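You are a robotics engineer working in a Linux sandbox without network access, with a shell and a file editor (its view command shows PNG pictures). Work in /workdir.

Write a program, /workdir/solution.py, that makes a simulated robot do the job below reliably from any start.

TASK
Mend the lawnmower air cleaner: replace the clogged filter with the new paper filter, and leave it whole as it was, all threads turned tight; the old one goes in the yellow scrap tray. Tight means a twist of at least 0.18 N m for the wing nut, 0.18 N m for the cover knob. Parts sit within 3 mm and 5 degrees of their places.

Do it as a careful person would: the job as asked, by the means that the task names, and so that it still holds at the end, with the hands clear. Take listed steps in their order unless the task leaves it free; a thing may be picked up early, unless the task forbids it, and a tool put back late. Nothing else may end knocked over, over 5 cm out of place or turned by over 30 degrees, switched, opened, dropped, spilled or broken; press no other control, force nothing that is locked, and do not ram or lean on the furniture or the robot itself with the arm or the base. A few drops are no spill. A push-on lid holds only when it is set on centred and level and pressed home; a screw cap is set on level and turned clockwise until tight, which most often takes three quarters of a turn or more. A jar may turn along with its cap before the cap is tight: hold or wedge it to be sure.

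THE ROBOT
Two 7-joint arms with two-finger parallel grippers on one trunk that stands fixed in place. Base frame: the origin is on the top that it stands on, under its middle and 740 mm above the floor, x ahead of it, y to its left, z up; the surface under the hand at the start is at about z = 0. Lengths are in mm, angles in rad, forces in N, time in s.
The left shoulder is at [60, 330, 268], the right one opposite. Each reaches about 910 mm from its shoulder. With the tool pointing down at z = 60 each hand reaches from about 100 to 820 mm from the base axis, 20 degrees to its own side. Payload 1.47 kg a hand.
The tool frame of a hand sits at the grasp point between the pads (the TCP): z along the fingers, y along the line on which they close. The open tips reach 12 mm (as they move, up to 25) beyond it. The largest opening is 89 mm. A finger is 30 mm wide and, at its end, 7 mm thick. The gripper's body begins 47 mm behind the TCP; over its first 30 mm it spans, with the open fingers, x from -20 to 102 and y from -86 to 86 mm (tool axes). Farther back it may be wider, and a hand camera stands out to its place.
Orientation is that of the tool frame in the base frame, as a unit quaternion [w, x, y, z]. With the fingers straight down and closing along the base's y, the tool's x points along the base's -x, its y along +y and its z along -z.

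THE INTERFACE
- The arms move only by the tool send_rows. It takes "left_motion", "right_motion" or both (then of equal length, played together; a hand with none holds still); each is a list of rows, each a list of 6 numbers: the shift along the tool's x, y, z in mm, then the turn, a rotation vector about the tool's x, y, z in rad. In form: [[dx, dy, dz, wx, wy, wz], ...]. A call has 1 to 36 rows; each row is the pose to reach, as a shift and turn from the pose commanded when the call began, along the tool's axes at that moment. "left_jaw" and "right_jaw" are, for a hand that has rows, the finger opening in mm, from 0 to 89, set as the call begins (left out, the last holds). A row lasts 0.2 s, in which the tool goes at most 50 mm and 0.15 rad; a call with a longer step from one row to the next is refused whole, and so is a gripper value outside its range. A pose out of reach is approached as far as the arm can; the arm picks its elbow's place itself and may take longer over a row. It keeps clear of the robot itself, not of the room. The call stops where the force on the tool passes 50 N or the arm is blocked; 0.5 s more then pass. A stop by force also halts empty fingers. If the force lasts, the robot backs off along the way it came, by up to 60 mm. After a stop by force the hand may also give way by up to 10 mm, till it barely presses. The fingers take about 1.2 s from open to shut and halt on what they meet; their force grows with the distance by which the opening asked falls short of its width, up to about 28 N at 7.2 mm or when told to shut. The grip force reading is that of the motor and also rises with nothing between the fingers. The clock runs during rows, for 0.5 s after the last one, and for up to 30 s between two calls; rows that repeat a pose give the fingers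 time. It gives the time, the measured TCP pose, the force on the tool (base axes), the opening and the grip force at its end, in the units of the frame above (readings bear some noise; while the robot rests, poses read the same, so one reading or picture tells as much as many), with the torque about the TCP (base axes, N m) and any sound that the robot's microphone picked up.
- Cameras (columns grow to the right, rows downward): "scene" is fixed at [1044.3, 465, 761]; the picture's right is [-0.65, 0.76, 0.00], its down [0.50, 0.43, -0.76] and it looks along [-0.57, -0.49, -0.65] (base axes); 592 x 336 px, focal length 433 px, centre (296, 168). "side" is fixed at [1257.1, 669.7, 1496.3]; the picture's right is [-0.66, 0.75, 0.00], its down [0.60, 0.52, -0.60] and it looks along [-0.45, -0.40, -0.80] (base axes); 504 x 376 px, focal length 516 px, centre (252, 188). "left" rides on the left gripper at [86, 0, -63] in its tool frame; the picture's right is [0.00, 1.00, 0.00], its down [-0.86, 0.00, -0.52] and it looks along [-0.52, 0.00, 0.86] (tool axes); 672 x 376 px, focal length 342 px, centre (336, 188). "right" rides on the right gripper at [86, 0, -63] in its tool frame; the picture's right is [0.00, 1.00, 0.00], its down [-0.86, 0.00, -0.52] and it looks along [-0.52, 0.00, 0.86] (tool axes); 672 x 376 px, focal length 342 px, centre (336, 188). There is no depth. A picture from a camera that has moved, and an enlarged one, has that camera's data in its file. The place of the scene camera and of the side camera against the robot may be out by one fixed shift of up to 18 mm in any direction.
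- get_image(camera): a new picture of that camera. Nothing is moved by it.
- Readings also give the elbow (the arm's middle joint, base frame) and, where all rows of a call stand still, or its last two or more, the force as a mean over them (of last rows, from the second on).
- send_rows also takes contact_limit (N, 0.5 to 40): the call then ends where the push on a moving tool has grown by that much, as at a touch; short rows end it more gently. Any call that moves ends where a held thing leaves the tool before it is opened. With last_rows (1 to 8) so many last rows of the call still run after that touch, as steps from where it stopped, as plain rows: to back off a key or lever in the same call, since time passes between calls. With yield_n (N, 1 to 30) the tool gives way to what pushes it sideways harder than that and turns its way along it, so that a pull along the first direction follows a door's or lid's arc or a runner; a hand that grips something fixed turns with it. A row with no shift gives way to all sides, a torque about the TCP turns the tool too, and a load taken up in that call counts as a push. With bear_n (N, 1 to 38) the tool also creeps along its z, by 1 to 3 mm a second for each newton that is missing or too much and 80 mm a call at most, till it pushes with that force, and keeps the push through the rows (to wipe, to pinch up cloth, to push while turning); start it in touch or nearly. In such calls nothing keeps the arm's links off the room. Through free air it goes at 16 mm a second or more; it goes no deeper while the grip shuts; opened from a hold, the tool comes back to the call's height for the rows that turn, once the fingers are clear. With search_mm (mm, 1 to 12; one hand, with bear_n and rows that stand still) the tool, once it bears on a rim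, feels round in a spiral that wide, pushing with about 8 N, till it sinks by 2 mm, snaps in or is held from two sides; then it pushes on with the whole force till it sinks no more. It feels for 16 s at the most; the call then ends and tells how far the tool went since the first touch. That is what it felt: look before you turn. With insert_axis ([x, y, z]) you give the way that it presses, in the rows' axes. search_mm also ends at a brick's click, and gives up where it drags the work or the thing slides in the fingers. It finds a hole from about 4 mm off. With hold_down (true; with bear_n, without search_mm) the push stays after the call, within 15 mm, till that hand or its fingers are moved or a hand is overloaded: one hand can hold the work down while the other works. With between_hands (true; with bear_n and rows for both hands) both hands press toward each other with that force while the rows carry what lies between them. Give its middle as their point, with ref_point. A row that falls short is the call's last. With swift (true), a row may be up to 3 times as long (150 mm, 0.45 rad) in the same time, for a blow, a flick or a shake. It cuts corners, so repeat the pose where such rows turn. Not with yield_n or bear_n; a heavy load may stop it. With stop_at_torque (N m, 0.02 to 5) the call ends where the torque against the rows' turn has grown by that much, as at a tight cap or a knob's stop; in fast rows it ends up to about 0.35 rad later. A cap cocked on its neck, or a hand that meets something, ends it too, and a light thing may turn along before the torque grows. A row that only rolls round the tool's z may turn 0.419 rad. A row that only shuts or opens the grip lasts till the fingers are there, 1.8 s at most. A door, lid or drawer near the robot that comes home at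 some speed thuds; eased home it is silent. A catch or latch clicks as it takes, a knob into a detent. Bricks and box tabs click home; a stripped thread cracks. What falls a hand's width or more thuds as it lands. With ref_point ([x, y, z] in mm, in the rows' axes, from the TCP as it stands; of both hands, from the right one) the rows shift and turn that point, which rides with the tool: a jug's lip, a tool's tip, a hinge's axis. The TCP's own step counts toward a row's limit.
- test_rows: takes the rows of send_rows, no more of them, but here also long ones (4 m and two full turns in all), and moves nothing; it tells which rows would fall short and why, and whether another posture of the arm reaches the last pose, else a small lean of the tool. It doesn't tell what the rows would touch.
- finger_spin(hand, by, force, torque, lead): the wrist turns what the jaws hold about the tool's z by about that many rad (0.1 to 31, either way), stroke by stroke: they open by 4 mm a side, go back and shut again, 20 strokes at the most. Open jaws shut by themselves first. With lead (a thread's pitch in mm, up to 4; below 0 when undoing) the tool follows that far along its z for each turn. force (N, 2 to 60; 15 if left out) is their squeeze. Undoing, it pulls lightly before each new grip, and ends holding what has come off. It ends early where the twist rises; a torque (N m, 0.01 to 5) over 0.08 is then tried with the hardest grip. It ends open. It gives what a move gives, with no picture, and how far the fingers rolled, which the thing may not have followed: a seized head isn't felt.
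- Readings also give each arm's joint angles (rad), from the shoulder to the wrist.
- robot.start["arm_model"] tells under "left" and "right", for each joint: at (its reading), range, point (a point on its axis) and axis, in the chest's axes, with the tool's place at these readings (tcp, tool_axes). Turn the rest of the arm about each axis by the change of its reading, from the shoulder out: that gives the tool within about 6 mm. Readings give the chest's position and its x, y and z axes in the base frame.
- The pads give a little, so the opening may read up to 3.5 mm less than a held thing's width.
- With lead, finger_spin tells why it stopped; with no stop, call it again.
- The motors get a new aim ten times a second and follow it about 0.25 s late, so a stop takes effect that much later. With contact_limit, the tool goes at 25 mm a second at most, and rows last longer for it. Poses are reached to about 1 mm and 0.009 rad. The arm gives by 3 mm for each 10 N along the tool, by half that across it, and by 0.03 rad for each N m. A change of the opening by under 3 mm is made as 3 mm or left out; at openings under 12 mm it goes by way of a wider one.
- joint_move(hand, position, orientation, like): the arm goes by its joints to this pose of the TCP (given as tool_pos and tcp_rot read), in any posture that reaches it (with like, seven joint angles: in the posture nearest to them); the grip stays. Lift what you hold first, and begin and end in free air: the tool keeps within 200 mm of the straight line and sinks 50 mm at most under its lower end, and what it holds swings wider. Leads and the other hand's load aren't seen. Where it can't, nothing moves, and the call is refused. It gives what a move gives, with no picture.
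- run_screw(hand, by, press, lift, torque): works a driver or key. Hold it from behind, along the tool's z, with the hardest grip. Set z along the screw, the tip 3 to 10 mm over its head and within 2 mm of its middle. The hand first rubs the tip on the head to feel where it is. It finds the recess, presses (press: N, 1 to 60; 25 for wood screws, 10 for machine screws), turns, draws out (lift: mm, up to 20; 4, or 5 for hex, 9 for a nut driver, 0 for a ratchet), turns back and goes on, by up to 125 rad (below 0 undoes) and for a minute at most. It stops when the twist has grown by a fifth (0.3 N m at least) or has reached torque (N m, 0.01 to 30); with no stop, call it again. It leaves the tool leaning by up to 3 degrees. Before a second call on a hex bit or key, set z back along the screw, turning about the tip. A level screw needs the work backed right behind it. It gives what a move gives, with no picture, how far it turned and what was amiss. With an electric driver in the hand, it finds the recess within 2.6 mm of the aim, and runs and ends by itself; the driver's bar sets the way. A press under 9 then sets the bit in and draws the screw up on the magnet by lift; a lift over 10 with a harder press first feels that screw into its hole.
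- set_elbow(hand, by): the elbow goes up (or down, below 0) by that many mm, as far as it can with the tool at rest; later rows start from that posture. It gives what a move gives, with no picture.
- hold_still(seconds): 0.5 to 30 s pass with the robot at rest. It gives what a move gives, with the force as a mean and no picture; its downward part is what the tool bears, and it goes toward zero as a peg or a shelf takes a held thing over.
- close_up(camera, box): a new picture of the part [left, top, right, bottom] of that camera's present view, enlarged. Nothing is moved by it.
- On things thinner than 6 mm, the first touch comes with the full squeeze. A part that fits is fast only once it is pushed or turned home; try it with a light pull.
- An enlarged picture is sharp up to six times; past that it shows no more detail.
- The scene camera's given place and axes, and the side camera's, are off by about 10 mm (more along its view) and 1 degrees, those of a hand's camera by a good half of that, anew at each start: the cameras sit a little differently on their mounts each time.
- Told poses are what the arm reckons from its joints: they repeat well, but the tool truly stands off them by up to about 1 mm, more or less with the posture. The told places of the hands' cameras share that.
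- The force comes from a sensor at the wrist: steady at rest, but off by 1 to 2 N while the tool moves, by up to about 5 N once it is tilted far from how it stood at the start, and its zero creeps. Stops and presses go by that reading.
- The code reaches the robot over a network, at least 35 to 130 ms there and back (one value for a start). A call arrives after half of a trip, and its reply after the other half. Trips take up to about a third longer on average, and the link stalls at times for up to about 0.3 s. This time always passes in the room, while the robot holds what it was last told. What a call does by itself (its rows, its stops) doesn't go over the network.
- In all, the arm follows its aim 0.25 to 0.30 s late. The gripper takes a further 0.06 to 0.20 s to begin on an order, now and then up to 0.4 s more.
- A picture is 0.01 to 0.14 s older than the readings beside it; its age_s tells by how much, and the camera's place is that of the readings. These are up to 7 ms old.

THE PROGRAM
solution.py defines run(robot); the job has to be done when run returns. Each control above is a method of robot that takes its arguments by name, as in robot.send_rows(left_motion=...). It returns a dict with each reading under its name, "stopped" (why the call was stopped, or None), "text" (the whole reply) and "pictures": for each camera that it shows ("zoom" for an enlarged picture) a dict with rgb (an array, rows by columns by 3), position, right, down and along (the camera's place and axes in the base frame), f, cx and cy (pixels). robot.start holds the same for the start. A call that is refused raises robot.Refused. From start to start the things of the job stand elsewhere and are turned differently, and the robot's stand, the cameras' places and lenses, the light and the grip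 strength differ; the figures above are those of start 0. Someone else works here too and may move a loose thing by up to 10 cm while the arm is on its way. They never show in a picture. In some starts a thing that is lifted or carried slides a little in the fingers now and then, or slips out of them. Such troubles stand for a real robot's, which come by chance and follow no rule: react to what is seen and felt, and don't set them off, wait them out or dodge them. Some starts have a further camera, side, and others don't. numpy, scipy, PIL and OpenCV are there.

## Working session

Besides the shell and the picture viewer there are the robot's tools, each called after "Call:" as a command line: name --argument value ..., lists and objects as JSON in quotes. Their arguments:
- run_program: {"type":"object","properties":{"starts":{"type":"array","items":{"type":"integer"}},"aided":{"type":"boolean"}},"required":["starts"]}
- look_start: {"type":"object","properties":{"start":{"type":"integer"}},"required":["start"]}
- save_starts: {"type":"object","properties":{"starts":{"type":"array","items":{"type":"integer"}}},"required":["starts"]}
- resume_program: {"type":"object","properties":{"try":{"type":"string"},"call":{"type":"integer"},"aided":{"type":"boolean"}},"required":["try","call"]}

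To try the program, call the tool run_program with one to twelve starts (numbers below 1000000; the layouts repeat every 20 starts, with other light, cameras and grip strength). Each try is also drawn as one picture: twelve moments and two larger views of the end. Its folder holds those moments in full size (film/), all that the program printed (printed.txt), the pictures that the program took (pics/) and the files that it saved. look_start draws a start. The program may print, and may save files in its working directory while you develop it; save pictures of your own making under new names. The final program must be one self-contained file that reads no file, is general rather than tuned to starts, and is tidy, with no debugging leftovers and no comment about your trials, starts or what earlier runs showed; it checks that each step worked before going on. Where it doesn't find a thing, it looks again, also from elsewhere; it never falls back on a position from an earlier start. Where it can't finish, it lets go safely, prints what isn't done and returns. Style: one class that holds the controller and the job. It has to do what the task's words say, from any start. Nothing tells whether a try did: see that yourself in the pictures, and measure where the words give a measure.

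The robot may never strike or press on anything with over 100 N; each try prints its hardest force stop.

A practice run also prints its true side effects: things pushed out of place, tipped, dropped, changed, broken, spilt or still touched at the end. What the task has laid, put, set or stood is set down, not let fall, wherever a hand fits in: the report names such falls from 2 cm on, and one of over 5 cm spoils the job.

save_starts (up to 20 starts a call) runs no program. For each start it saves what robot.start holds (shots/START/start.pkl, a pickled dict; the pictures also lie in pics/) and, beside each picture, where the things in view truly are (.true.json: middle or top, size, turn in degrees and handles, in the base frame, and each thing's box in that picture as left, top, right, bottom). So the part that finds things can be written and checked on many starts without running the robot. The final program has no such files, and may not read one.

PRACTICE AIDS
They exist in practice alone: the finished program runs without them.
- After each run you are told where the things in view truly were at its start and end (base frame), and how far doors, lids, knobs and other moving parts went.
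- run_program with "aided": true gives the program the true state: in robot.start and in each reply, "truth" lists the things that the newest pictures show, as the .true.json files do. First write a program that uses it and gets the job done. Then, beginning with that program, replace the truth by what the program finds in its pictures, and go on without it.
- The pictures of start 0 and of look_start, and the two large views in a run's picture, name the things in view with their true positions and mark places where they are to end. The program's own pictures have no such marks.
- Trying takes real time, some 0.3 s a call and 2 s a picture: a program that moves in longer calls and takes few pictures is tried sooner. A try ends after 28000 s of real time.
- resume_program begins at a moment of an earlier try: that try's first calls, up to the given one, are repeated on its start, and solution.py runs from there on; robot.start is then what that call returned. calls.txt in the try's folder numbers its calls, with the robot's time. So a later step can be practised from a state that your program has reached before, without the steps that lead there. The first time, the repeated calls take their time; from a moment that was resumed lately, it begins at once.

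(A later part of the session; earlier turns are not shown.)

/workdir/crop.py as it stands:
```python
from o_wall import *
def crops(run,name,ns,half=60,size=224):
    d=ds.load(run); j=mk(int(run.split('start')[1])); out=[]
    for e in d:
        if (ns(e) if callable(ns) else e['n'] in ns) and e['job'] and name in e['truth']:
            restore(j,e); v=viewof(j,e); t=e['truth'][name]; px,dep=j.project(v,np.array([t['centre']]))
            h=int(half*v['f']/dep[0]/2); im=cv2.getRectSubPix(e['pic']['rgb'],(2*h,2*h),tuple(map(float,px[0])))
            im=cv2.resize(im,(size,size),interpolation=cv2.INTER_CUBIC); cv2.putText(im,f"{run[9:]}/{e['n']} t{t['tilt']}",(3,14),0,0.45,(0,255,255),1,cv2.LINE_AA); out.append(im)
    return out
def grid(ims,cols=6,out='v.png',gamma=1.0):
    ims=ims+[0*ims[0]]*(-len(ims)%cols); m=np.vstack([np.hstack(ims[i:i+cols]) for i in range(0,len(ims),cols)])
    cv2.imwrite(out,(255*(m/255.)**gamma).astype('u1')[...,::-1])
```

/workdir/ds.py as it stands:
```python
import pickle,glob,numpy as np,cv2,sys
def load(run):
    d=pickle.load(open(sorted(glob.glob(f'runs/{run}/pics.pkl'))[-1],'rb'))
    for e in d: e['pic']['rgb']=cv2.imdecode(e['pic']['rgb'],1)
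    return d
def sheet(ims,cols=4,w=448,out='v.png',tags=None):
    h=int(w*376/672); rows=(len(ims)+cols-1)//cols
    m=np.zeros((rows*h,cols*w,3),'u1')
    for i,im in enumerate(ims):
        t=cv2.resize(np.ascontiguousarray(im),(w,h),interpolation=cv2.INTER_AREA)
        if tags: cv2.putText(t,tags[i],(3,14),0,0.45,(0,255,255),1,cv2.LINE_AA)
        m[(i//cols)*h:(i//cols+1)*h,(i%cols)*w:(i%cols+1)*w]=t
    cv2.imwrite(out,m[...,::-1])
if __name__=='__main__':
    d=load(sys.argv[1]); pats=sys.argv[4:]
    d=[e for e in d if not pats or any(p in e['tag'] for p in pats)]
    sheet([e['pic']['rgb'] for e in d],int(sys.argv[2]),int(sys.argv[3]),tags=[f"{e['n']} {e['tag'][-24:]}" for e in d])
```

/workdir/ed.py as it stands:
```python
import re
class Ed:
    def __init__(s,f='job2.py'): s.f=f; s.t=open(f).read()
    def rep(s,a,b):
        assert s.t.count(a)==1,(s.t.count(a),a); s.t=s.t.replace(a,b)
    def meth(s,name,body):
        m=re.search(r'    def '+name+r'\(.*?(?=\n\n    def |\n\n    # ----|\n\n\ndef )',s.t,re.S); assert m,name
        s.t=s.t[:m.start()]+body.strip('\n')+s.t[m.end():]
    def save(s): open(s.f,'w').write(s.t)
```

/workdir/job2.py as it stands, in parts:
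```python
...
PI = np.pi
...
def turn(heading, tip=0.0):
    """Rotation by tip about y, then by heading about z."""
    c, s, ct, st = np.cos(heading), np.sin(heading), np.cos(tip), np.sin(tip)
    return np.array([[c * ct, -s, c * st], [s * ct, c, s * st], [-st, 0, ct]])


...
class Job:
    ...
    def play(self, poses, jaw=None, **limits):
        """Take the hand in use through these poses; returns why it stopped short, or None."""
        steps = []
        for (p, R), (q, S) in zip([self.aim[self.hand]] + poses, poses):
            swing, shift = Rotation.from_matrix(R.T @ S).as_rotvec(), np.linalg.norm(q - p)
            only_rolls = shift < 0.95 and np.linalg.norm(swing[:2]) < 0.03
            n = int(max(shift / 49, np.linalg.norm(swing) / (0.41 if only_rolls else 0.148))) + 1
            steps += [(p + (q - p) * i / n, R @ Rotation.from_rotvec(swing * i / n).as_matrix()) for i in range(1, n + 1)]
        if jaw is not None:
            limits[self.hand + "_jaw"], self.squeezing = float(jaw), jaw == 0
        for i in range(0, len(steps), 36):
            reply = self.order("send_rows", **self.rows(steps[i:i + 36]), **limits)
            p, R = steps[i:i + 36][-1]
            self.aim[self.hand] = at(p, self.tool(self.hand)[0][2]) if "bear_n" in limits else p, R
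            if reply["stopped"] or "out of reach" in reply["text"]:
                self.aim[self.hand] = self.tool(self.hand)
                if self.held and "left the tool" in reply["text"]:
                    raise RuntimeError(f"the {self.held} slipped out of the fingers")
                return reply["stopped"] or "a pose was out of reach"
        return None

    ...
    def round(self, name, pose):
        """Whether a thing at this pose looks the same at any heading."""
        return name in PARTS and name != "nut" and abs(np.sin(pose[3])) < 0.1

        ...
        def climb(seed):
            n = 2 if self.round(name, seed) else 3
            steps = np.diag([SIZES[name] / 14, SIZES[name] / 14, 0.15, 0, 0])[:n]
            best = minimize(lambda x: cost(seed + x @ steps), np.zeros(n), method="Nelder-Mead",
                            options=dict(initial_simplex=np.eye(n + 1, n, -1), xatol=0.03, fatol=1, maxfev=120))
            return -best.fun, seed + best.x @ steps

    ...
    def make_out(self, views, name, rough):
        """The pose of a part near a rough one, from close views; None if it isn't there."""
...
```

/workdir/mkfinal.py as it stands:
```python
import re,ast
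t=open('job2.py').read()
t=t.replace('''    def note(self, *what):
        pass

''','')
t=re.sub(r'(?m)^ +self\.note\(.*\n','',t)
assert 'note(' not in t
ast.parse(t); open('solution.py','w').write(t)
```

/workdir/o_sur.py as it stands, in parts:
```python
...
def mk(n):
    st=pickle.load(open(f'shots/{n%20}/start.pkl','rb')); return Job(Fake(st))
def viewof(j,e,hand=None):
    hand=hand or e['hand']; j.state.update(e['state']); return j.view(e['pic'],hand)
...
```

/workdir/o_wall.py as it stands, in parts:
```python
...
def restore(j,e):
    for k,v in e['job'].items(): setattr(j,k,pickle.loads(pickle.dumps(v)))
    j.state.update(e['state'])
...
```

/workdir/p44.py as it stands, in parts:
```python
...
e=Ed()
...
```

```bash
cd /workdir && grep -n "NOTE cover\|shut/jaws\|set_down/jaws\|pick/slide\|set_down/slide\|lift\|TROUBLE" runs/073_start505/trace.txt | sed -e "s/elb \[[^]]*\]//" -e "s/send_rows //" -e 's/ F \[.*Tz [-0-9.]*//' -e 's/  */ /g' | cut -c1-230; python - <<'EOF'
import ds,numpy as np
d=ds.load('073_start505')
es=[e for e in d if 'look_around' in e['tag']]
print([(e['n'],e['truth']['cover']['tilt']) for e in es]); ds.sheet([e['pic']['rgb'] for e in es[3:12]],3,450)
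EOF
```

```text
3: NOTE cover 0.56 0.10 d[-2.8 -3.4] h244/-64.0 tip1.6 z0 | 0.56 0.09 d[-2.2 -3.7] h244/-64.0 tip1.6 z0 | 0.52 0.32 d[ 0.1 -0.7] h221/-64.0 tip2.2 z0 | 0.47 0.09 d[ 6.5 10. ] h-16/-64.0 tip2.2 z0
19: NOTE cover -1.00 0.14 d[293.8 -70.9] h199/-64.0 tip0.0 z72
46: NOTE cover 0.58 0.32 d[ 0. -0.4] h220/-64.0 tip2.2 z0 | 0.45 0.27 d[ 0. -0.] h222/-64.0 tip2.2 z0 | 0.42 0.08 d[-0.6 -1.8] h209/-64.0 tip1.6 z0 | 0.40 0.10 d[3.9 3.4] h-0/-64.0 tip0.0 z0 | 0.39 0.07 d[2.1 4. ] h28/-64.0 tip0.2
55: NOTE cover 0.41 0.32 d[-0.5 -0.1] h221/-64.0 tip2.2 z0 | 0.38 0.07 d[14. 8.6] h206/-64.0 tip2.2 z0
57:49 756.1 r fit/fetch/pick/slide [320.7 15. 58.3] lean 0.98 q [ 1.9 0.5 -0.2] w 88.8 None 
58:50 758.1 r fetch/pick/shut/jaws [320.5 15.1 58.5] lean 0.98 q [ 1.9 0.5 -0.2] w 76.8 None 
59:51 759.2 r pick/lift/<genexpr>/slide [312.2 13. 64.2] lean 0.98 q [ 1.8 0.5 -0.2] w 76.8 cover in-hand [-20. 1. -0.] tilt 128 yaw -64.0 
60:52 760.7 r fetch/pick/lift/travel [284.6 5.8 83.2] lean 0.98 q [ 1.7 0.5 -0.1] w 76.0 cover in-hand [-27. 0. 17.] tilt 143 yaw -56.0 
67:59 771.6 r fit/fetch/set_down/slide [371.9 -25.7 52.2] lean 0.62 q [ 0.1 0.9 -1.2] w 76.0 cover in-hand [-27. 0. 17.] tilt 57 yaw 26.0 stopped in row 13 (right hand): the force on the tool changed by as much as was asked; the c
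68:60 772.9 r fit/fetch/set_down/jaws [372. -25.6 52.2] lean 0.62 q [ 0.1 0.9 -1.2] w 88.8 cover in-hand [-40. -29. 45.] tilt 90 yaw 41.0 
98: NOTE cover 0.57 0.15 d[-12.7 14.2] h131/41.0 tip1.6 z0 | 0.38 0.08 d[-8.3 5.7] h188/41.0 tip0.2 z0 | 0.38 0.07 d[-8.1 6. ] h194/41.0 tip0.2 z0 | 0.35 0.08 d[-2. 11.2] h72/41.0 tip0.2 z0 | 0.35 0.08 d[-2.8 1.5] h-0/41.0 tip0.0 
104:95 817.2 r fit/fetch/pick/slide [321.4 -48.6 48.7] lean 0.55 q [ 0.4 0.8 -1.5] w 68.0 None 
105:96 819.1 r fetch/pick/shut/jaws [321.4 -48.7 48.7] lean 0.55 q [ 0.4 0.8 -1.5] w 0.0 None 
106:TROUBLE the grip missed the cover
134: NOTE cover 0.54 0.16 d[-12.8 14. ] h132/41.0 tip1.6 z0 | 0.46 0.10 d[-7.4 8.7] h130/41.0 tip1.6 z0 | 0.39 0.08 d[-5. 10.6] h122/41.0 tip0.2 z0 | 0.38 0.08 d[-8.7 7.5] h333/41.0 tip0.2 z0 | 0.37 0.09 d[-16.7 19.1] h312/41.0 ti
146:135 873.6 r fit/fetch/pick/slide [320.2 -45.6 45. ] lean 0.97 q [-0.1 1.1 2. ] w 67.6 None 
147:136 875.4 r fetch/pick/shut/jaws [320.3 -45.6 44.9] lean 0.97 q [-0.1 1.1 2. ] w 0.0 None 
148:TROUBLE the grip missed the cover
176: NOTE cover 0.64 0.32 d[ 0.4 -0.8] h311/41.0 tip1.6 z0 | 0.55 0.14 d[-12.5 13.9] h131/41.0 tip1.6 z0 | 0.55 0.14 d[-12.5 14. ] h131/41.0 tip1.6 z0 | 0.50 0.10 d[-9.5 10.4] h131/41.0 tip1.6 z0 | 0.40 0.08 d[-13.6 14.2] h309/41.
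188:175 928.4 r fit/fetch/pick/slide [ 395.7 -132.9 50.1] lean 0.3 q [1.3 1.5 0.3] w 68.0 None 
190:176 930.6 r fetch/pick/shut/jaws [ 395.4 -133.1 49.8] lean 0.3 q [1.3 1.5 0.3] w 47.2 None 
191:177 931.7 r pick/lift/<genexpr>/slide [ 397.5 -135.6 59.3] lean 0.3 q [1.3 1.5 0.3] w 47.2 cover in-hand [-39. -0. 25.] tilt 90 yaw 41.0 
192:178 933.4 r fetch/pick/lift/travel [ 404.9 -143.2 93.3] lean 0.3 q [1.2 1.6 0.4] w 47.2 cover in-hand [-39. -1. 25.] tilt 90 yaw 41.0 
199:185 948.2 r fit/fetch/set_down/slide [371.7 -31.4 86.2] lean 1.27 q [-0.4 1.1 2.3] w 47.2 cover in-hand [-39. -1. 25.] tilt 0 yaw 101.0 stopped in row 17 (right hand): the force on the tool changed by as much as was asked; the
200:186 949.5 r fit/fetch/set_down/jaws [371.7 -31.5 86.1] lean 1.27 q [-0.4 1.1 2.3] w 67.6 cover in-hand [-40. 0. 25.] tilt 0 yaw 101.0 
230: NOTE cover 0.75 0.35 d[ 0.4 -0.3] h-0/101.0 tip0.0 z0 | 0.75 0.35 d[ 0.4 -0.3] h-0/101.0 tip0.0 z0 | 0.49 0.09 d[-1.2 -2.1] h304/101.0 tip0.2 z0 | 0.49 0.09 d[-1.3 -2.2] h301/101.0 tip0.2 z0 | 0.49 0.09 d[-0.9 -2.6] h302/101.
234: NOTE cover 0.84 0.31 d[ 0.2 -0.5] h0/101.0 tip0.0 z0 | 0.84 0.31 d[ 0.2 -0.4] h-0/101.0 tip0.0 z0
236:220 992.5 r fit/fetch/pick/slide [380.4 -40.5 88.1] lean 0.0 q [ 0.7 0.8 -2.5] w 67.6 None 
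237:221 994.5 r fetch/pick/shut/jaws [380.5 -40.5 88.2] lean 0.0 q [ 0.7 0.8 -2.5] w 47.2 None 
238:222 995.6 r pick/lift/<genexpr>/slide [380.1 -40.9 97.9] lean 0.0 q [ 0.6 0.9 -2.5] w 47.2 cover in-hand [-0. -0. 47.] tilt 0 yaw 101.0 
260: NOTE cover -1.00 0.82 d[ 0.4 -0.2] h200/-60.0 tip0.0 z72
[(19, 128), (26, 128), (39, 128), (68, 90), (77, 90), (89, 90), (104, 90), (112, 90), (123, 90), (147, 90), (157, 90), (163, 90), (197, 0), (209, 0), (215, 0)]
```

View /workdir/v.png

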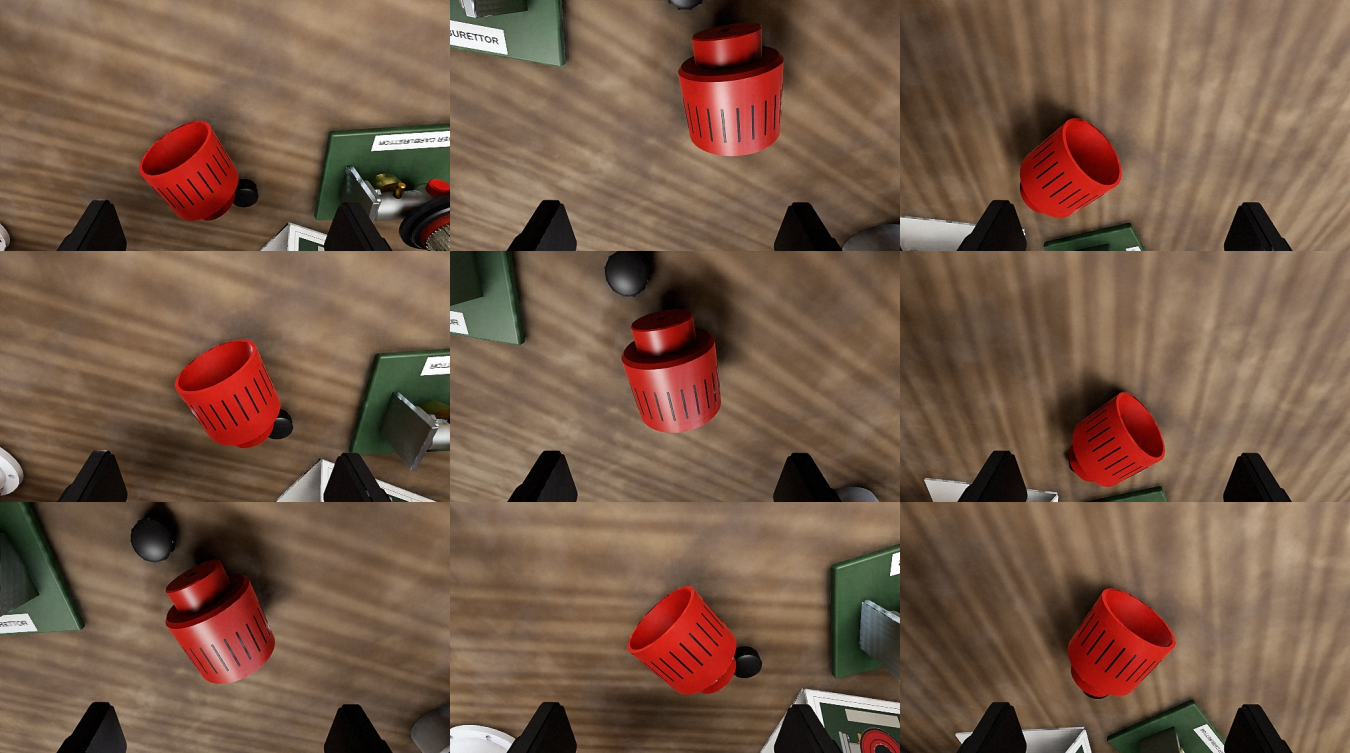

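```bash
cd /workdir && sed -n 30,50p o_ex.py; cat > p45.py <<'EOF'
from ed import Ed
e=Ed()
e.rep('''        results = [climb(seed) for seed in sorted(seeds, key=cost)[:tries]]
        pose = results[0][1] if results else None
        if "filter" in name and results and pose[3] == PI / 2:  # either of its red ends may have been taken for the other
            length = np.append(46.5 * turn(pose[2])[:, 0], (0, 0))
            results.append(climb(min(pose + length, pose - length, key=cost)))
        return sorted(results, key=lambda result: -result[0])[:tries]
''','''        results = [climb(seed) for seed in sorted(seeds, key=cost)[:tries]]
        if results and results[0][1][3] == PI / 2:  # on its side, either of its red ends may have been taken for the other
            pose = results[0][1]
            axis = np.append(turn(pose[2])[:, 0], (0, 0))
            if "filter" in name:
                results.append(climb(min(pose + 46.5 * axis, pose - 46.5 * axis, key=cost)))
            elif name == "cover":
                results.append(climb(pose - 19 * axis + (0, 0, PI, 0, 0)))
        return sorted(results, key=lambda result: -result[0])[:tries + (name == "cover")]
''')
e.save()
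EOF
python p45.py; cat > t_cv.py <<'EOF'
from o_wall import *
import multiprocessing as mp
cv2.setNumThreads(1)
def one(r):
    d=ds.load(r); j=mk(int(r.split('start')[1])); groups=[]; out=[]
    for k,e in enumerate(d):
        if not(e['job'] and 'look_around' in e['tag'] and 'cover' in e['job']['unsure']): continue
        if groups and groups[-1][0]==k-1 and len(groups[-1][1])<3: groups[-1][0]=k; groups[-1][1].append(e)
        else: groups.append([k,[e]])
    seen=set()
    for _,g in groups:
        t=g[-1]['truth'].get('cover')
        if not t or not t['tilt'] or 'cover' not in g[0]['job']['places']: continue
        views=[]
        for e in g: restore(j,e); views.append(viewof(j,e))
        rough=j.places['cover']
        key=(t['tilt'],t['yaw'])
        if np.linalg.norm(rough[:2]-t['centre'][:2])>45 or (key in seen and r[:3]!='073'): continue
        seen.add(key); j.first_views=[]
        if isinstance(j.unsure,set): continue
        p=j.make_out(views,'cover',rough)
        out.append((r,g[0]['n'],t['tilt'],None if p is None else (round(np.degrees(p[3])),round(np.linalg.norm(p[:2]-t['centre'][:2]),1))))
    return out
if __name__=='__main__':
    runs=[r[5:-9] for r in sorted(glob.glob('runs/0[567]*/pics.pkl'))]
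    runs=[r for r in runs if 'NOTE cover' in open(f'runs/{r}/trace.txt').read() and 'look_around' in open(f'runs/{r}/trace.txt').read()]
    with mp.Pool(2) as P:
        for o in P.imap(one,runs):
            for x in o: print(x,flush=True)
EOF
OMP_NUM_THREADS=1 OPENBLAS_NUM_THREADS=1 timeout 570 python t_cv.py
```

```text
        if key in done: continue
        done.append(key)
        t0=time.time(); p=j.make_out(views,name,rough); res=[n for n in notes if n[0]==name][-1][1]
        print(r,g[-1]['n'],len(g),name,f'off{off:.0f}',t['tilt'],t['yaw'],'->',None if p is None else f"{np.degrees(p[3]):.0f} {np.degrees(p[2]):.0f} {np.round(p[:2]-t['centre'][:2],1)} z{p[4]:.0f}",' | '.join(f"{a+2*b:.2f}={a:.2f} {b:.2f} t{q[3]:.1f}" for a,b,q in sorted(res,key=lambda x:-x[0]-2*x[1])[:2]),round(time.time()-t0),flush=True)
if __name__=='__main__':
    for r in sys.argv[1:]: run(r,os.environ.get("ONLY"))
('050_start209', 680, 90, (90, np.float64(2.3)))
('055_start216', 181, 90, (90, np.float64(0.4)))
('072_start505', 331, 180, (180, np.float64(1.1)))
('072_start505', 383, 128, (128, np.float64(0.4)))
('072_start505', 916, 128, (128, np.float64(1.0)))
('073_start505', 19, 128, (128, np.float64(0.4)))
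('073_start505', 104, 90, (90, np.float64(0.8)))
('073_start505', 147, 90, (90, np.float64(0.9)))
```

```bash
cd /workdir && cp job2.py job2_p45.py && python mkfinal.py && python -c "import solution" && python -m pyflakes solution.py 2>/dev/null; grep -n "open(\|truth\|pickle\|note(" solution.py; wc -l solution.py
```

```text
1492 solution.py
```

Call:
run_program --starts '[512,513,514,515,516,517,518,519,520,521,522,525]'

```text
start 512: the program ran to its end; ended at 705 s after 311 calls; force stops 0; side effects: none; picture: runs/074_start512/film.png
truly, at the start (base frame, mm): mower carburettor middle [228.0, 14.0, 84.0], turned -164.0 degrees; paper filter middle [248.0, -196.0, 26.0], turned -171.0 degrees; air filter cover middle [228.0, 14.0, 113.0], turned -164.0 degrees; cover knob middle [228.0, 14.0, 163.0], turned -164.0 degrees; yellow scrap tray top [515.0, 150.0, 4.0], turned -135.0 degrees; yellow scrap tray middle [515.0, 150.0, 18.0], turned -135.0 degrees; leaflet middle [627.0, -33.0, 133.0], turned -130.0 degrees; pliers middle [282.0, 355.0, 8.0], turned -137.0 degrees
truly, at the end (base frame, mm): mower carburettor middle [228.0, 14.0, 84.0], turned -164.0 degrees; paper filter middle [227.0, 14.0, 104.0], turned 172.0 degrees; air filter cover middle [228.0, 13.0, 113.0], turned -159.0 degrees; cover knob middle [228.0, 14.0, 164.0], turned 17.0 degrees; clogged filter middle [516.0, 149.0, 30.0], turned -106.0 degrees; yellow scrap tray top [515.0, 150.0, 4.0], turned -135.0 degrees; yellow scrap tray middle [515.0, 150.0, 18.0], turned -135.0 degrees; leaflet middle [627.0, -33.0, 133.0], turned -130.0 degrees
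The nut is tight at 0.34 N m.
The knob is tight at 0.35 N m.
The new filter is fitted, both threads are tight and the old filter is in the tray.

start 513: the program ran to its end; ended at 1727 s after 786 calls; force stops 0; side effects: none; picture: runs/074_start513/film.png
truly, at the start (base frame, mm): mower carburettor middle [188.0, -48.0, 84.0], turned -90.0 degrees; paper filter middle [191.0, -267.0, 26.0], turned 30.0 degrees; air filter cover middle [188.0, -48.0, 113.0], turned -90.0 degrees; cover knob middle [188.0, -48.0, 163.0], turned -90.0 degrees; yellow scrap tray top [208.0, 220.0, 4.0], turned -90.0 degrees; leaflet middle [453.0, 73.0, 133.0], turned -89.0 degrees; yellow scrap tray middle [208.0, 220.0, 18.0], turned -90.0 degrees
truly, at the end (base frame, mm): mower carburettor middle [188.0, -48.0, 84.0], turned -90.0 degrees; air filter cover middle [188.0, -48.0, 113.0], turned -92.0 degrees; cover knob middle [188.0, -48.0, 164.0], turned -66.0 degrees; clogged filter middle [220.0, 194.0, 30.0], turned 7.0 degrees; yellow scrap tray top [208.0, 220.0, 4.0], turned -90.0 degrees; leaflet middle [453.0, 73.0, 133.0], turned -89.0 degrees; yellow scrap tray middle [208.0, 220.0, 18.0], turned -90.0 degrees
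Trouble: the nut slipped out of the fingers.
Trouble: the grip missed the nut.
Trouble: the grip missed the nut.
Trouble: the grip missed the nut.
Trouble: the nut slipped out of the fingers.
The nut is tight at 0.51 N m.
Trouble: the knob slipped out of the fingers.
The knob is tight at 0.34 N m.
The new filter is fitted, both threads are tight and the old filter is in the tray.

start 514: the program ran to its end; ended at 1074 s after 503 calls; force stops 0; side effects: none; picture: runs/074_start514/film.png
truly, at the start (base frame, mm): mower carburettor middle [198.0, 15.0, 84.0], turned -101.0 degrees; paper filter middle [169.0, -169.0, 26.0], turned -51.0 degrees; air filter cover middle [198.0, 15.0, 113.0], turned -101.0 degrees; cover knob middle [198.0, 15.0, 163.0], turned -101.0 degrees; yellow scrap tray top [258.0, 220.0, 4.0], turned -90.0 degrees; leaflet middle [504.0, 34.0, 133.0], turned -89.0 degrees; yellow scrap tray middle [258.0, 220.0, 18.0], turned -90.0 degrees
truly, at the end (base frame, mm): mower carburettor middle [198.0, 15.0, 84.0], turned -101.0 degrees; paper filter middle [198.0, 14.0, 104.0], turned 102.0 degrees; air filter cover middle [198.0, 14.0, 113.0], turned -102.0 degrees; cover knob middle [198.0, 15.0, 164.0], turned 80.0 degrees; yellow scrap tray top [258.0, 220.0, 4.0], turned -90.0 degrees; yellow scrap tray middle [258.0, 220.0, 18.0], turned -90.0 degrees; leaflet middle [504.0, 34.0, 133.0], turned -89.0 degrees; pliers middle [-52.0, 200.0, 8.0], turned -92.0 degrees
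Trouble: the nut slipped out of the fingers.
Trouble: a pose was out of reach.
Trouble: the new filter slipped out of the fingers.
Trouble: the carburettor could not be located.
Trouble: the new filter slipped out of the fingers.
The nut is tight at 0.33 N m.
The knob is tight at 0.36 N m.
The new filter is fitted, both threads are tight and the old filter is in the tray.

start 515: the program ran to its end; ended at 706 s after 304 calls; force stops 0; side effects: none; picture: runs/074_start515/film.png
truly, at the start (base frame, mm): mower carburettor middle [301.0, 45.0, 84.0], turned -149.0 degrees; paper filter middle [222.0, -199.0, 26.0], turned -179.0 degrees; air filter cover middle [301.0, 45.0, 113.0], turned -149.0 degrees; cover knob middle [301.0, 45.0, 163.0], turned -149.0 degrees; yellow scrap tray top [515.0, 150.0, 4.0], turned -135.0 degrees; leaflet middle [592.0, -81.0, 133.0], turned -140.0 degrees; yellow scrap tray middle [515.0, 150.0, 18.0], turned -135.0 degrees
truly, at the end (base frame, mm): mower carburettor middle [300.0, 45.0, 84.0], turned -149.0 degrees; paper filter middle [300.0, 45.0, 104.0], turned 160.0 degrees; air filter cover middle [300.0, 44.0, 113.0], turned -150.0 degrees; cover knob middle [300.0, 45.0, 164.0], turned 44.0 degrees; yellow scrap tray top [515.0, 150.0, 4.0], turned -135.0 degrees; yellow scrap tray middle [515.0, 150.0, 18.0], turned -135.0 degrees; leaflet middle [592.0, -81.0, 133.0], turned -140.0 degrees; pliers middle [282.0, 355.0, 8.0], turned -137.0 degrees
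The nut is tight at 0.37 N m.
The knob is tight at 0.35 N m.
The new filter is fitted, both threads are tight and the old filter is in the tray.

start 516: the program ran to its end; ended at 689 s after 304 calls; force stops 0; side effects: none; picture: runs/074_start516/film.png
truly, at the start (base frame, mm): mower carburettor middle [207.0, 41.0, 84.0], turned -180.0 degrees; paper filter middle [260.0, -195.0, 26.0], turned -152.0 degrees; air filter cover middle [207.0, 41.0, 113.0], turned -180.0 degrees; cover knob middle [207.0, 41.0, 163.0], turned -180.0 degrees; yellow scrap tray top [515.0, 150.0, 4.0], turned -135.0 degrees; pliers middle [282.0, 355.0, 8.0], turned -137.0 degrees; yellow scrap tray middle [515.0, 150.0, 18.0], turned -135.0 degrees; leaflet middle [564.0, -156.0, 133.0], turned -135.0 degrees
truly, at the end (base frame, mm): mower carburettor middle [207.0, 41.0, 84.0], turned -180.0 degrees; paper filter middle [207.0, 41.0, 104.0], turned 164.0 degrees; air filter cover middle [208.0, 41.0, 113.0], turned -179.0 degrees; cover knob middle [207.0, 41.0, 164.0], turned 18.0 degrees; clogged filter middle [516.0, 150.0, 30.0], turned -131.0 degrees; yellow scrap tray top [515.0, 150.0, 4.0], turned -135.0 degrees; yellow scrap tray middle [515.0, 150.0, 18.0], turned -135.0 degrees; pliers middle [282.0, 355.0, 8.0], turned -137.0 degrees
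The nut is tight at 0.44 N m.
The knob is tight at 0.33 N m.
The new filter is fitted, both threads are tight and the old filter is in the tray.

start 517: the program ran to its end; ended at 658 s after 274 calls; force stops 0; side effects: none; picture: runs/074_start517/film.png
truly, at the start (base frame, mm): mower carburettor middle [240.0, -51.0, 84.0], turned -101.0 degrees; paper filter middle [388.0, -162.0, 26.0], turned -119.0 degrees; air filter cover middle [240.0, -51.0, 113.0], turned -101.0 degrees; cover knob middle [240.0, -51.0, 163.0], turned -101.0 degrees; yellow scrap tray top [358.0, 170.0, 4.0], turned -90.0 degrees; yellow scrap tray middle [358.0, 170.0, 18.0], turned -90.0 degrees; leaflet middle [595.0, -64.0, 133.0], turned -93.0 degrees
truly, at the end (base frame, mm): mower carburettor middle [241.0, -51.0, 84.0], turned -101.0 degrees; paper filter middle [241.0, -51.0, 104.0], turned -136.0 degrees; air filter cover middle [241.0, -52.0, 113.0], turned -102.0 degrees; cover knob middle [241.0, -51.0, 164.0], turned 92.0 degrees; clogged filter middle [361.0, 170.0, 30.0], turned -49.0 degrees; yellow scrap tray top [358.0, 170.0, 4.0], turned -90.0 degrees; yellow scrap tray middle [358.0, 170.0, 18.0], turned -90.0 degrees; leaflet middle [595.0, -64.0, 133.0], turned -93.0 degrees; pliers middle [48.0, 150.0, 8.0], turned -92.0 degrees
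The nut is tight at 0.50 N m.
The knob is tight at 0.38 N m.
The new filter is fitted, both threads are tight and the old filter is in the tray.

start 518: the program ran to its end; ended at 687 s after 270 calls; force stops 0; side effects: none; picture: runs/074_start518/film.png
truly, at the start (base frame, mm): mower carburettor middle [218.0, -23.0, 84.0], turned -90.0 degrees; paper filter middle [267.0, -190.0, 26.0], turned 154.0 degrees; air filter cover middle [218.0, -23.0, 113.0], turned -90.0 degrees; cover knob middle [218.0, -23.0, 163.0], turned -90.0 degrees; yellow scrap tray top [358.0, 170.0, 4.0], turned -90.0 degrees; yellow scrap tray middle [358.0, 170.0, 18.0], turned -90.0 degrees; leaflet middle [554.0, 15.0, 133.0], turned -83.0 degrees
truly, at the end (base frame, mm): mower carburettor middle [217.0, -18.0, 84.0], turned -85.0 degrees; paper filter middle [217.0, -18.0, 104.0], turned -75.0 degrees; air filter cover middle [217.0, -19.0, 113.0], turned -86.0 degrees; cover knob middle [217.0, -18.0, 164.0], turned 97.0 degrees; clogged filter middle [362.0, 170.0, 30.0], turned -172.0 degrees; yellow scrap tray top [358.0, 170.0, 4.0], turned -90.0 degrees; yellow scrap tray middle [358.0, 170.0, 18.0], turned -90.0 degrees; pliers middle [48.0, 150.0, 8.0], turned -92.0 degrees; leaflet middle [554.0, 15.0, 133.0], turned -83.0 degrees
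The nut is tight at 0.43 N m.
The knob is tight at 0.33 N m.
The new filter is fitted, both threads are tight and the old filter is in the tray.

start 519: the program ran to its end; ended at 699 s after 303 calls; force stops 0; side effects: none; picture: runs/074_start519/film.png
truly, at the start (base frame, mm): mower carburettor middle [260.0, 61.0, 84.0], turned -88.0 degrees; paper filter middle [203.0, -181.0, 26.0], turned -144.0 degrees; air filter cover middle [260.0, 61.0, 113.0], turned -88.0 degrees; cover knob middle [260.0, 61.0, 163.0], turned -88.0 degrees; yellow scrap tray top [515.0, 150.0, 4.0], turned -135.0 degrees; leaflet middle [574.0, -105.0, 133.0], turned -130.0 degrees; yellow scrap tray middle [515.0, 150.0, 18.0], turned -135.0 degrees
truly, at the end (base frame, mm): mower carburettor middle [260.0, 61.0, 84.0], turned -88.0 degrees; paper filter middle [260.0, 60.0, 104.0], turned -149.0 degrees; air filter cover middle [260.0, 60.0, 113.0], turned -89.0 degrees; cover knob middle [260.0, 61.0, 164.0], turned 107.0 degrees; clogged filter middle [515.0, 149.0, 30.0], turned -28.0 degrees; yellow scrap tray top [515.0, 150.0, 4.0], turned -135.0 degrees; yellow scrap tray middle [515.0, 150.0, 18.0], turned -135.0 degrees; leaflet middle [574.0, -105.0, 133.0], turned -130.0 degrees; pliers middle [282.0, 355.0, 8.0], turned -137.0 degrees
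The nut is tight at 0.37 N m.
The knob is tight at 0.35 N m.
The new filter is fitted, both threads are tight and the old filter is in the tray.

start 520: the program ran to its end; ended at 770 s after 393 calls; force stops 0; side effects: none; picture: runs/074_start520/film.png
truly, at the start (base frame, mm): mower carburettor middle [591.0, -50.0, 84.0], turned 177.0 degrees; paper filter middle [389.0, 72.0, 26.0], turned -1.0 degrees; air filter cover middle [591.0, -50.0, 113.0], turned 177.0 degrees; cover knob middle [591.0, -50.0, 163.0], turned 177.0 degrees; yellow scrap tray top [820.0, -108.0, 4.0], turned 180.0 degrees; leaflet middle [600.0, -311.0, 133.0], turned -178.0 degrees
truly, at the end (base frame, mm): mower carburettor middle [591.0, -50.0, 84.0], turned 177.0 degrees; paper filter middle [592.0, -50.0, 104.0], turned -29.0 degrees; air filter cover middle [591.0, -50.0, 113.0], turned 177.0 degrees; cover knob middle [591.0, -50.0, 164.0], turned 10.0 degrees; clogged filter middle [820.0, -108.0, 30.0], turned 153.0 degrees; yellow scrap tray top [820.0, -108.0, 4.0], turned 180.0 degrees; leaflet middle [600.0, -311.0, 133.0], turned -178.0 degrees; yellow scrap tray middle [820.0, -108.0, 18.0], turned 180.0 degrees; pliers middle [800.0, 202.0, 8.0], turned 178.0 degrees
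The nut is tight at 0.42 N m.
The knob is tight at 0.37 N m.
The new filter is fitted, both threads are tight and the old filter is in the tray.

start 521: the program ran to its end; ended at 671 s after 274 calls; force stops 0; side effects: none; picture: runs/074_start521/film.png
truly, at the start (base frame, mm): mower carburettor middle [357.0, 60.0, 84.0], turned -88.0 degrees; paper filter middle [386.0, -177.0, 26.0], turned -145.0 degrees; air filter cover middle [357.0, 60.0, 113.0], turned -88.0 degrees; cover knob middle [357.0, 60.0, 163.0], turned -88.0 degrees; yellow scrap tray top [458.0, 270.0, 4.0], turned -90.0 degrees; yellow scrap tray middle [458.0, 270.0, 18.0], turned -90.0 degrees
truly, at the end (base frame, mm): mower carburettor middle [357.0, 60.0, 84.0], turned -88.0 degrees; paper filter middle [356.0, 60.0, 104.0], turned -119.0 degrees; air filter cover middle [356.0, 61.0, 113.0], turned -93.0 degrees; cover knob middle [357.0, 60.0, 164.0], turned 95.0 degrees; clogged filter middle [463.0, 271.0, 30.0], turned -60.0 degrees; yellow scrap tray top [458.0, 270.0, 4.0], turned -90.0 degrees; yellow scrap tray middle [458.0, 270.0, 18.0], turned -90.0 degrees; leaflet middle [698.0, 137.0, 133.0], turned -87.0 degrees; pliers middle [148.0, 250.0, 8.0], turned -92.0 degrees
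The nut is tight at 0.34 N m.
The knob is tight at 0.36 N m.
The new filter is fitted, both threads are tight and the old filter is in the tray.

start 522: the program ran to its end; ended at 693 s after 269 calls; force stops 0; side effects: none; picture: runs/074_start522/film.png
truly, at the start (base frame, mm): mower carburettor middle [151.0, 113.0, 84.0], turned -151.0 degrees; paper filter middle [235.0, -147.0, 26.0], turned 63.0 degrees; air filter cover middle [151.0, 113.0, 113.0], turned -151.0 degrees; cover knob middle [151.0, 113.0, 163.0], turned -151.0 degrees; yellow scrap tray top [301.0, -21.0, 4.0], turned -39.0 degrees; leaflet middle [537.0, -75.0, 133.0], turned -137.0 degrees; yellow scrap tray middle [301.0, -21.0, 18.0], turned -39.0 degrees; pliers middle [211.0, 355.0, 8.0], turned -137.0 degrees
truly, at the end (base frame, mm): mower carburettor middle [151.0, 113.0, 84.0], turned -151.0 degrees; paper filter middle [151.0, 114.0, 104.0], turned 165.0 degrees; air filter cover middle [151.0, 112.0, 113.0], turned -152.0 degrees; cover knob middle [151.0, 113.0, 164.0], turned 44.0 degrees; clogged filter middle [300.0, -22.0, 30.0], turned 161.0 degrees; yellow scrap tray top [301.0, -21.0, 4.0], turned -39.0 degrees; yellow scrap tray middle [301.0, -21.0, 18.0], turned -39.0 degrees; leaflet middle [537.0, -75.0, 133.0], turned -137.0 degrees; pliers middle [211.0, 355.0, 8.0], turned -137.0 degrees
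The nut is tight at 0.44 N m.
The knob is tight at 0.34 N m.
The new filter is fitted, both threads are tight and the old filter is in the tray.

start 525: the program ran to its end; ended at 1183 s after 697 calls; force stops 0; side effects: none; picture: runs/074_start525/film.png
truly, at the start (base frame, mm): mower carburettor middle [605.0, -64.0, 84.0], turned -160.0 degrees; paper filter middle [408.0, 71.0, 26.0], turned 61.0 degrees; air filter cover middle [605.0, -64.0, 113.0], turned -160.0 degrees; cover knob middle [605.0, -64.0, 163.0], turned -160.0 degrees; yellow scrap tray top [820.0, -108.0, 4.0], turned 180.0 degrees
truly, at the end (base frame, mm): mower carburettor middle [605.0, -64.0, 84.0], turned -160.0 degrees; paper filter middle [604.0, -64.0, 104.0], turned 50.0 degrees; air filter cover middle [604.0, -63.0, 113.0], turned -160.0 degrees; cover knob middle [605.0, -64.0, 164.0], turned -11.0 degrees; yellow scrap tray top [820.0, -108.0, 4.0], turned 180.0 degrees; leaflet middle [704.0, -318.0, 133.0], turned 170.0 degrees; yellow scrap tray middle [820.0, -108.0, 18.0], turned 180.0 degrees; pliers middle [800.0, 202.0, 8.0], turned 178.0 degrees
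Trouble: the nut slipped out of the fingers.
Trouble: the nut slipped out of the fingers.
The nut is tight at 0.37 N m.
Trouble: the knob slipped out of the fingers.
The knob is tight at 0.32 N m.
The new filter is fitted, both threads are tight and the old filter is in the tray.
```

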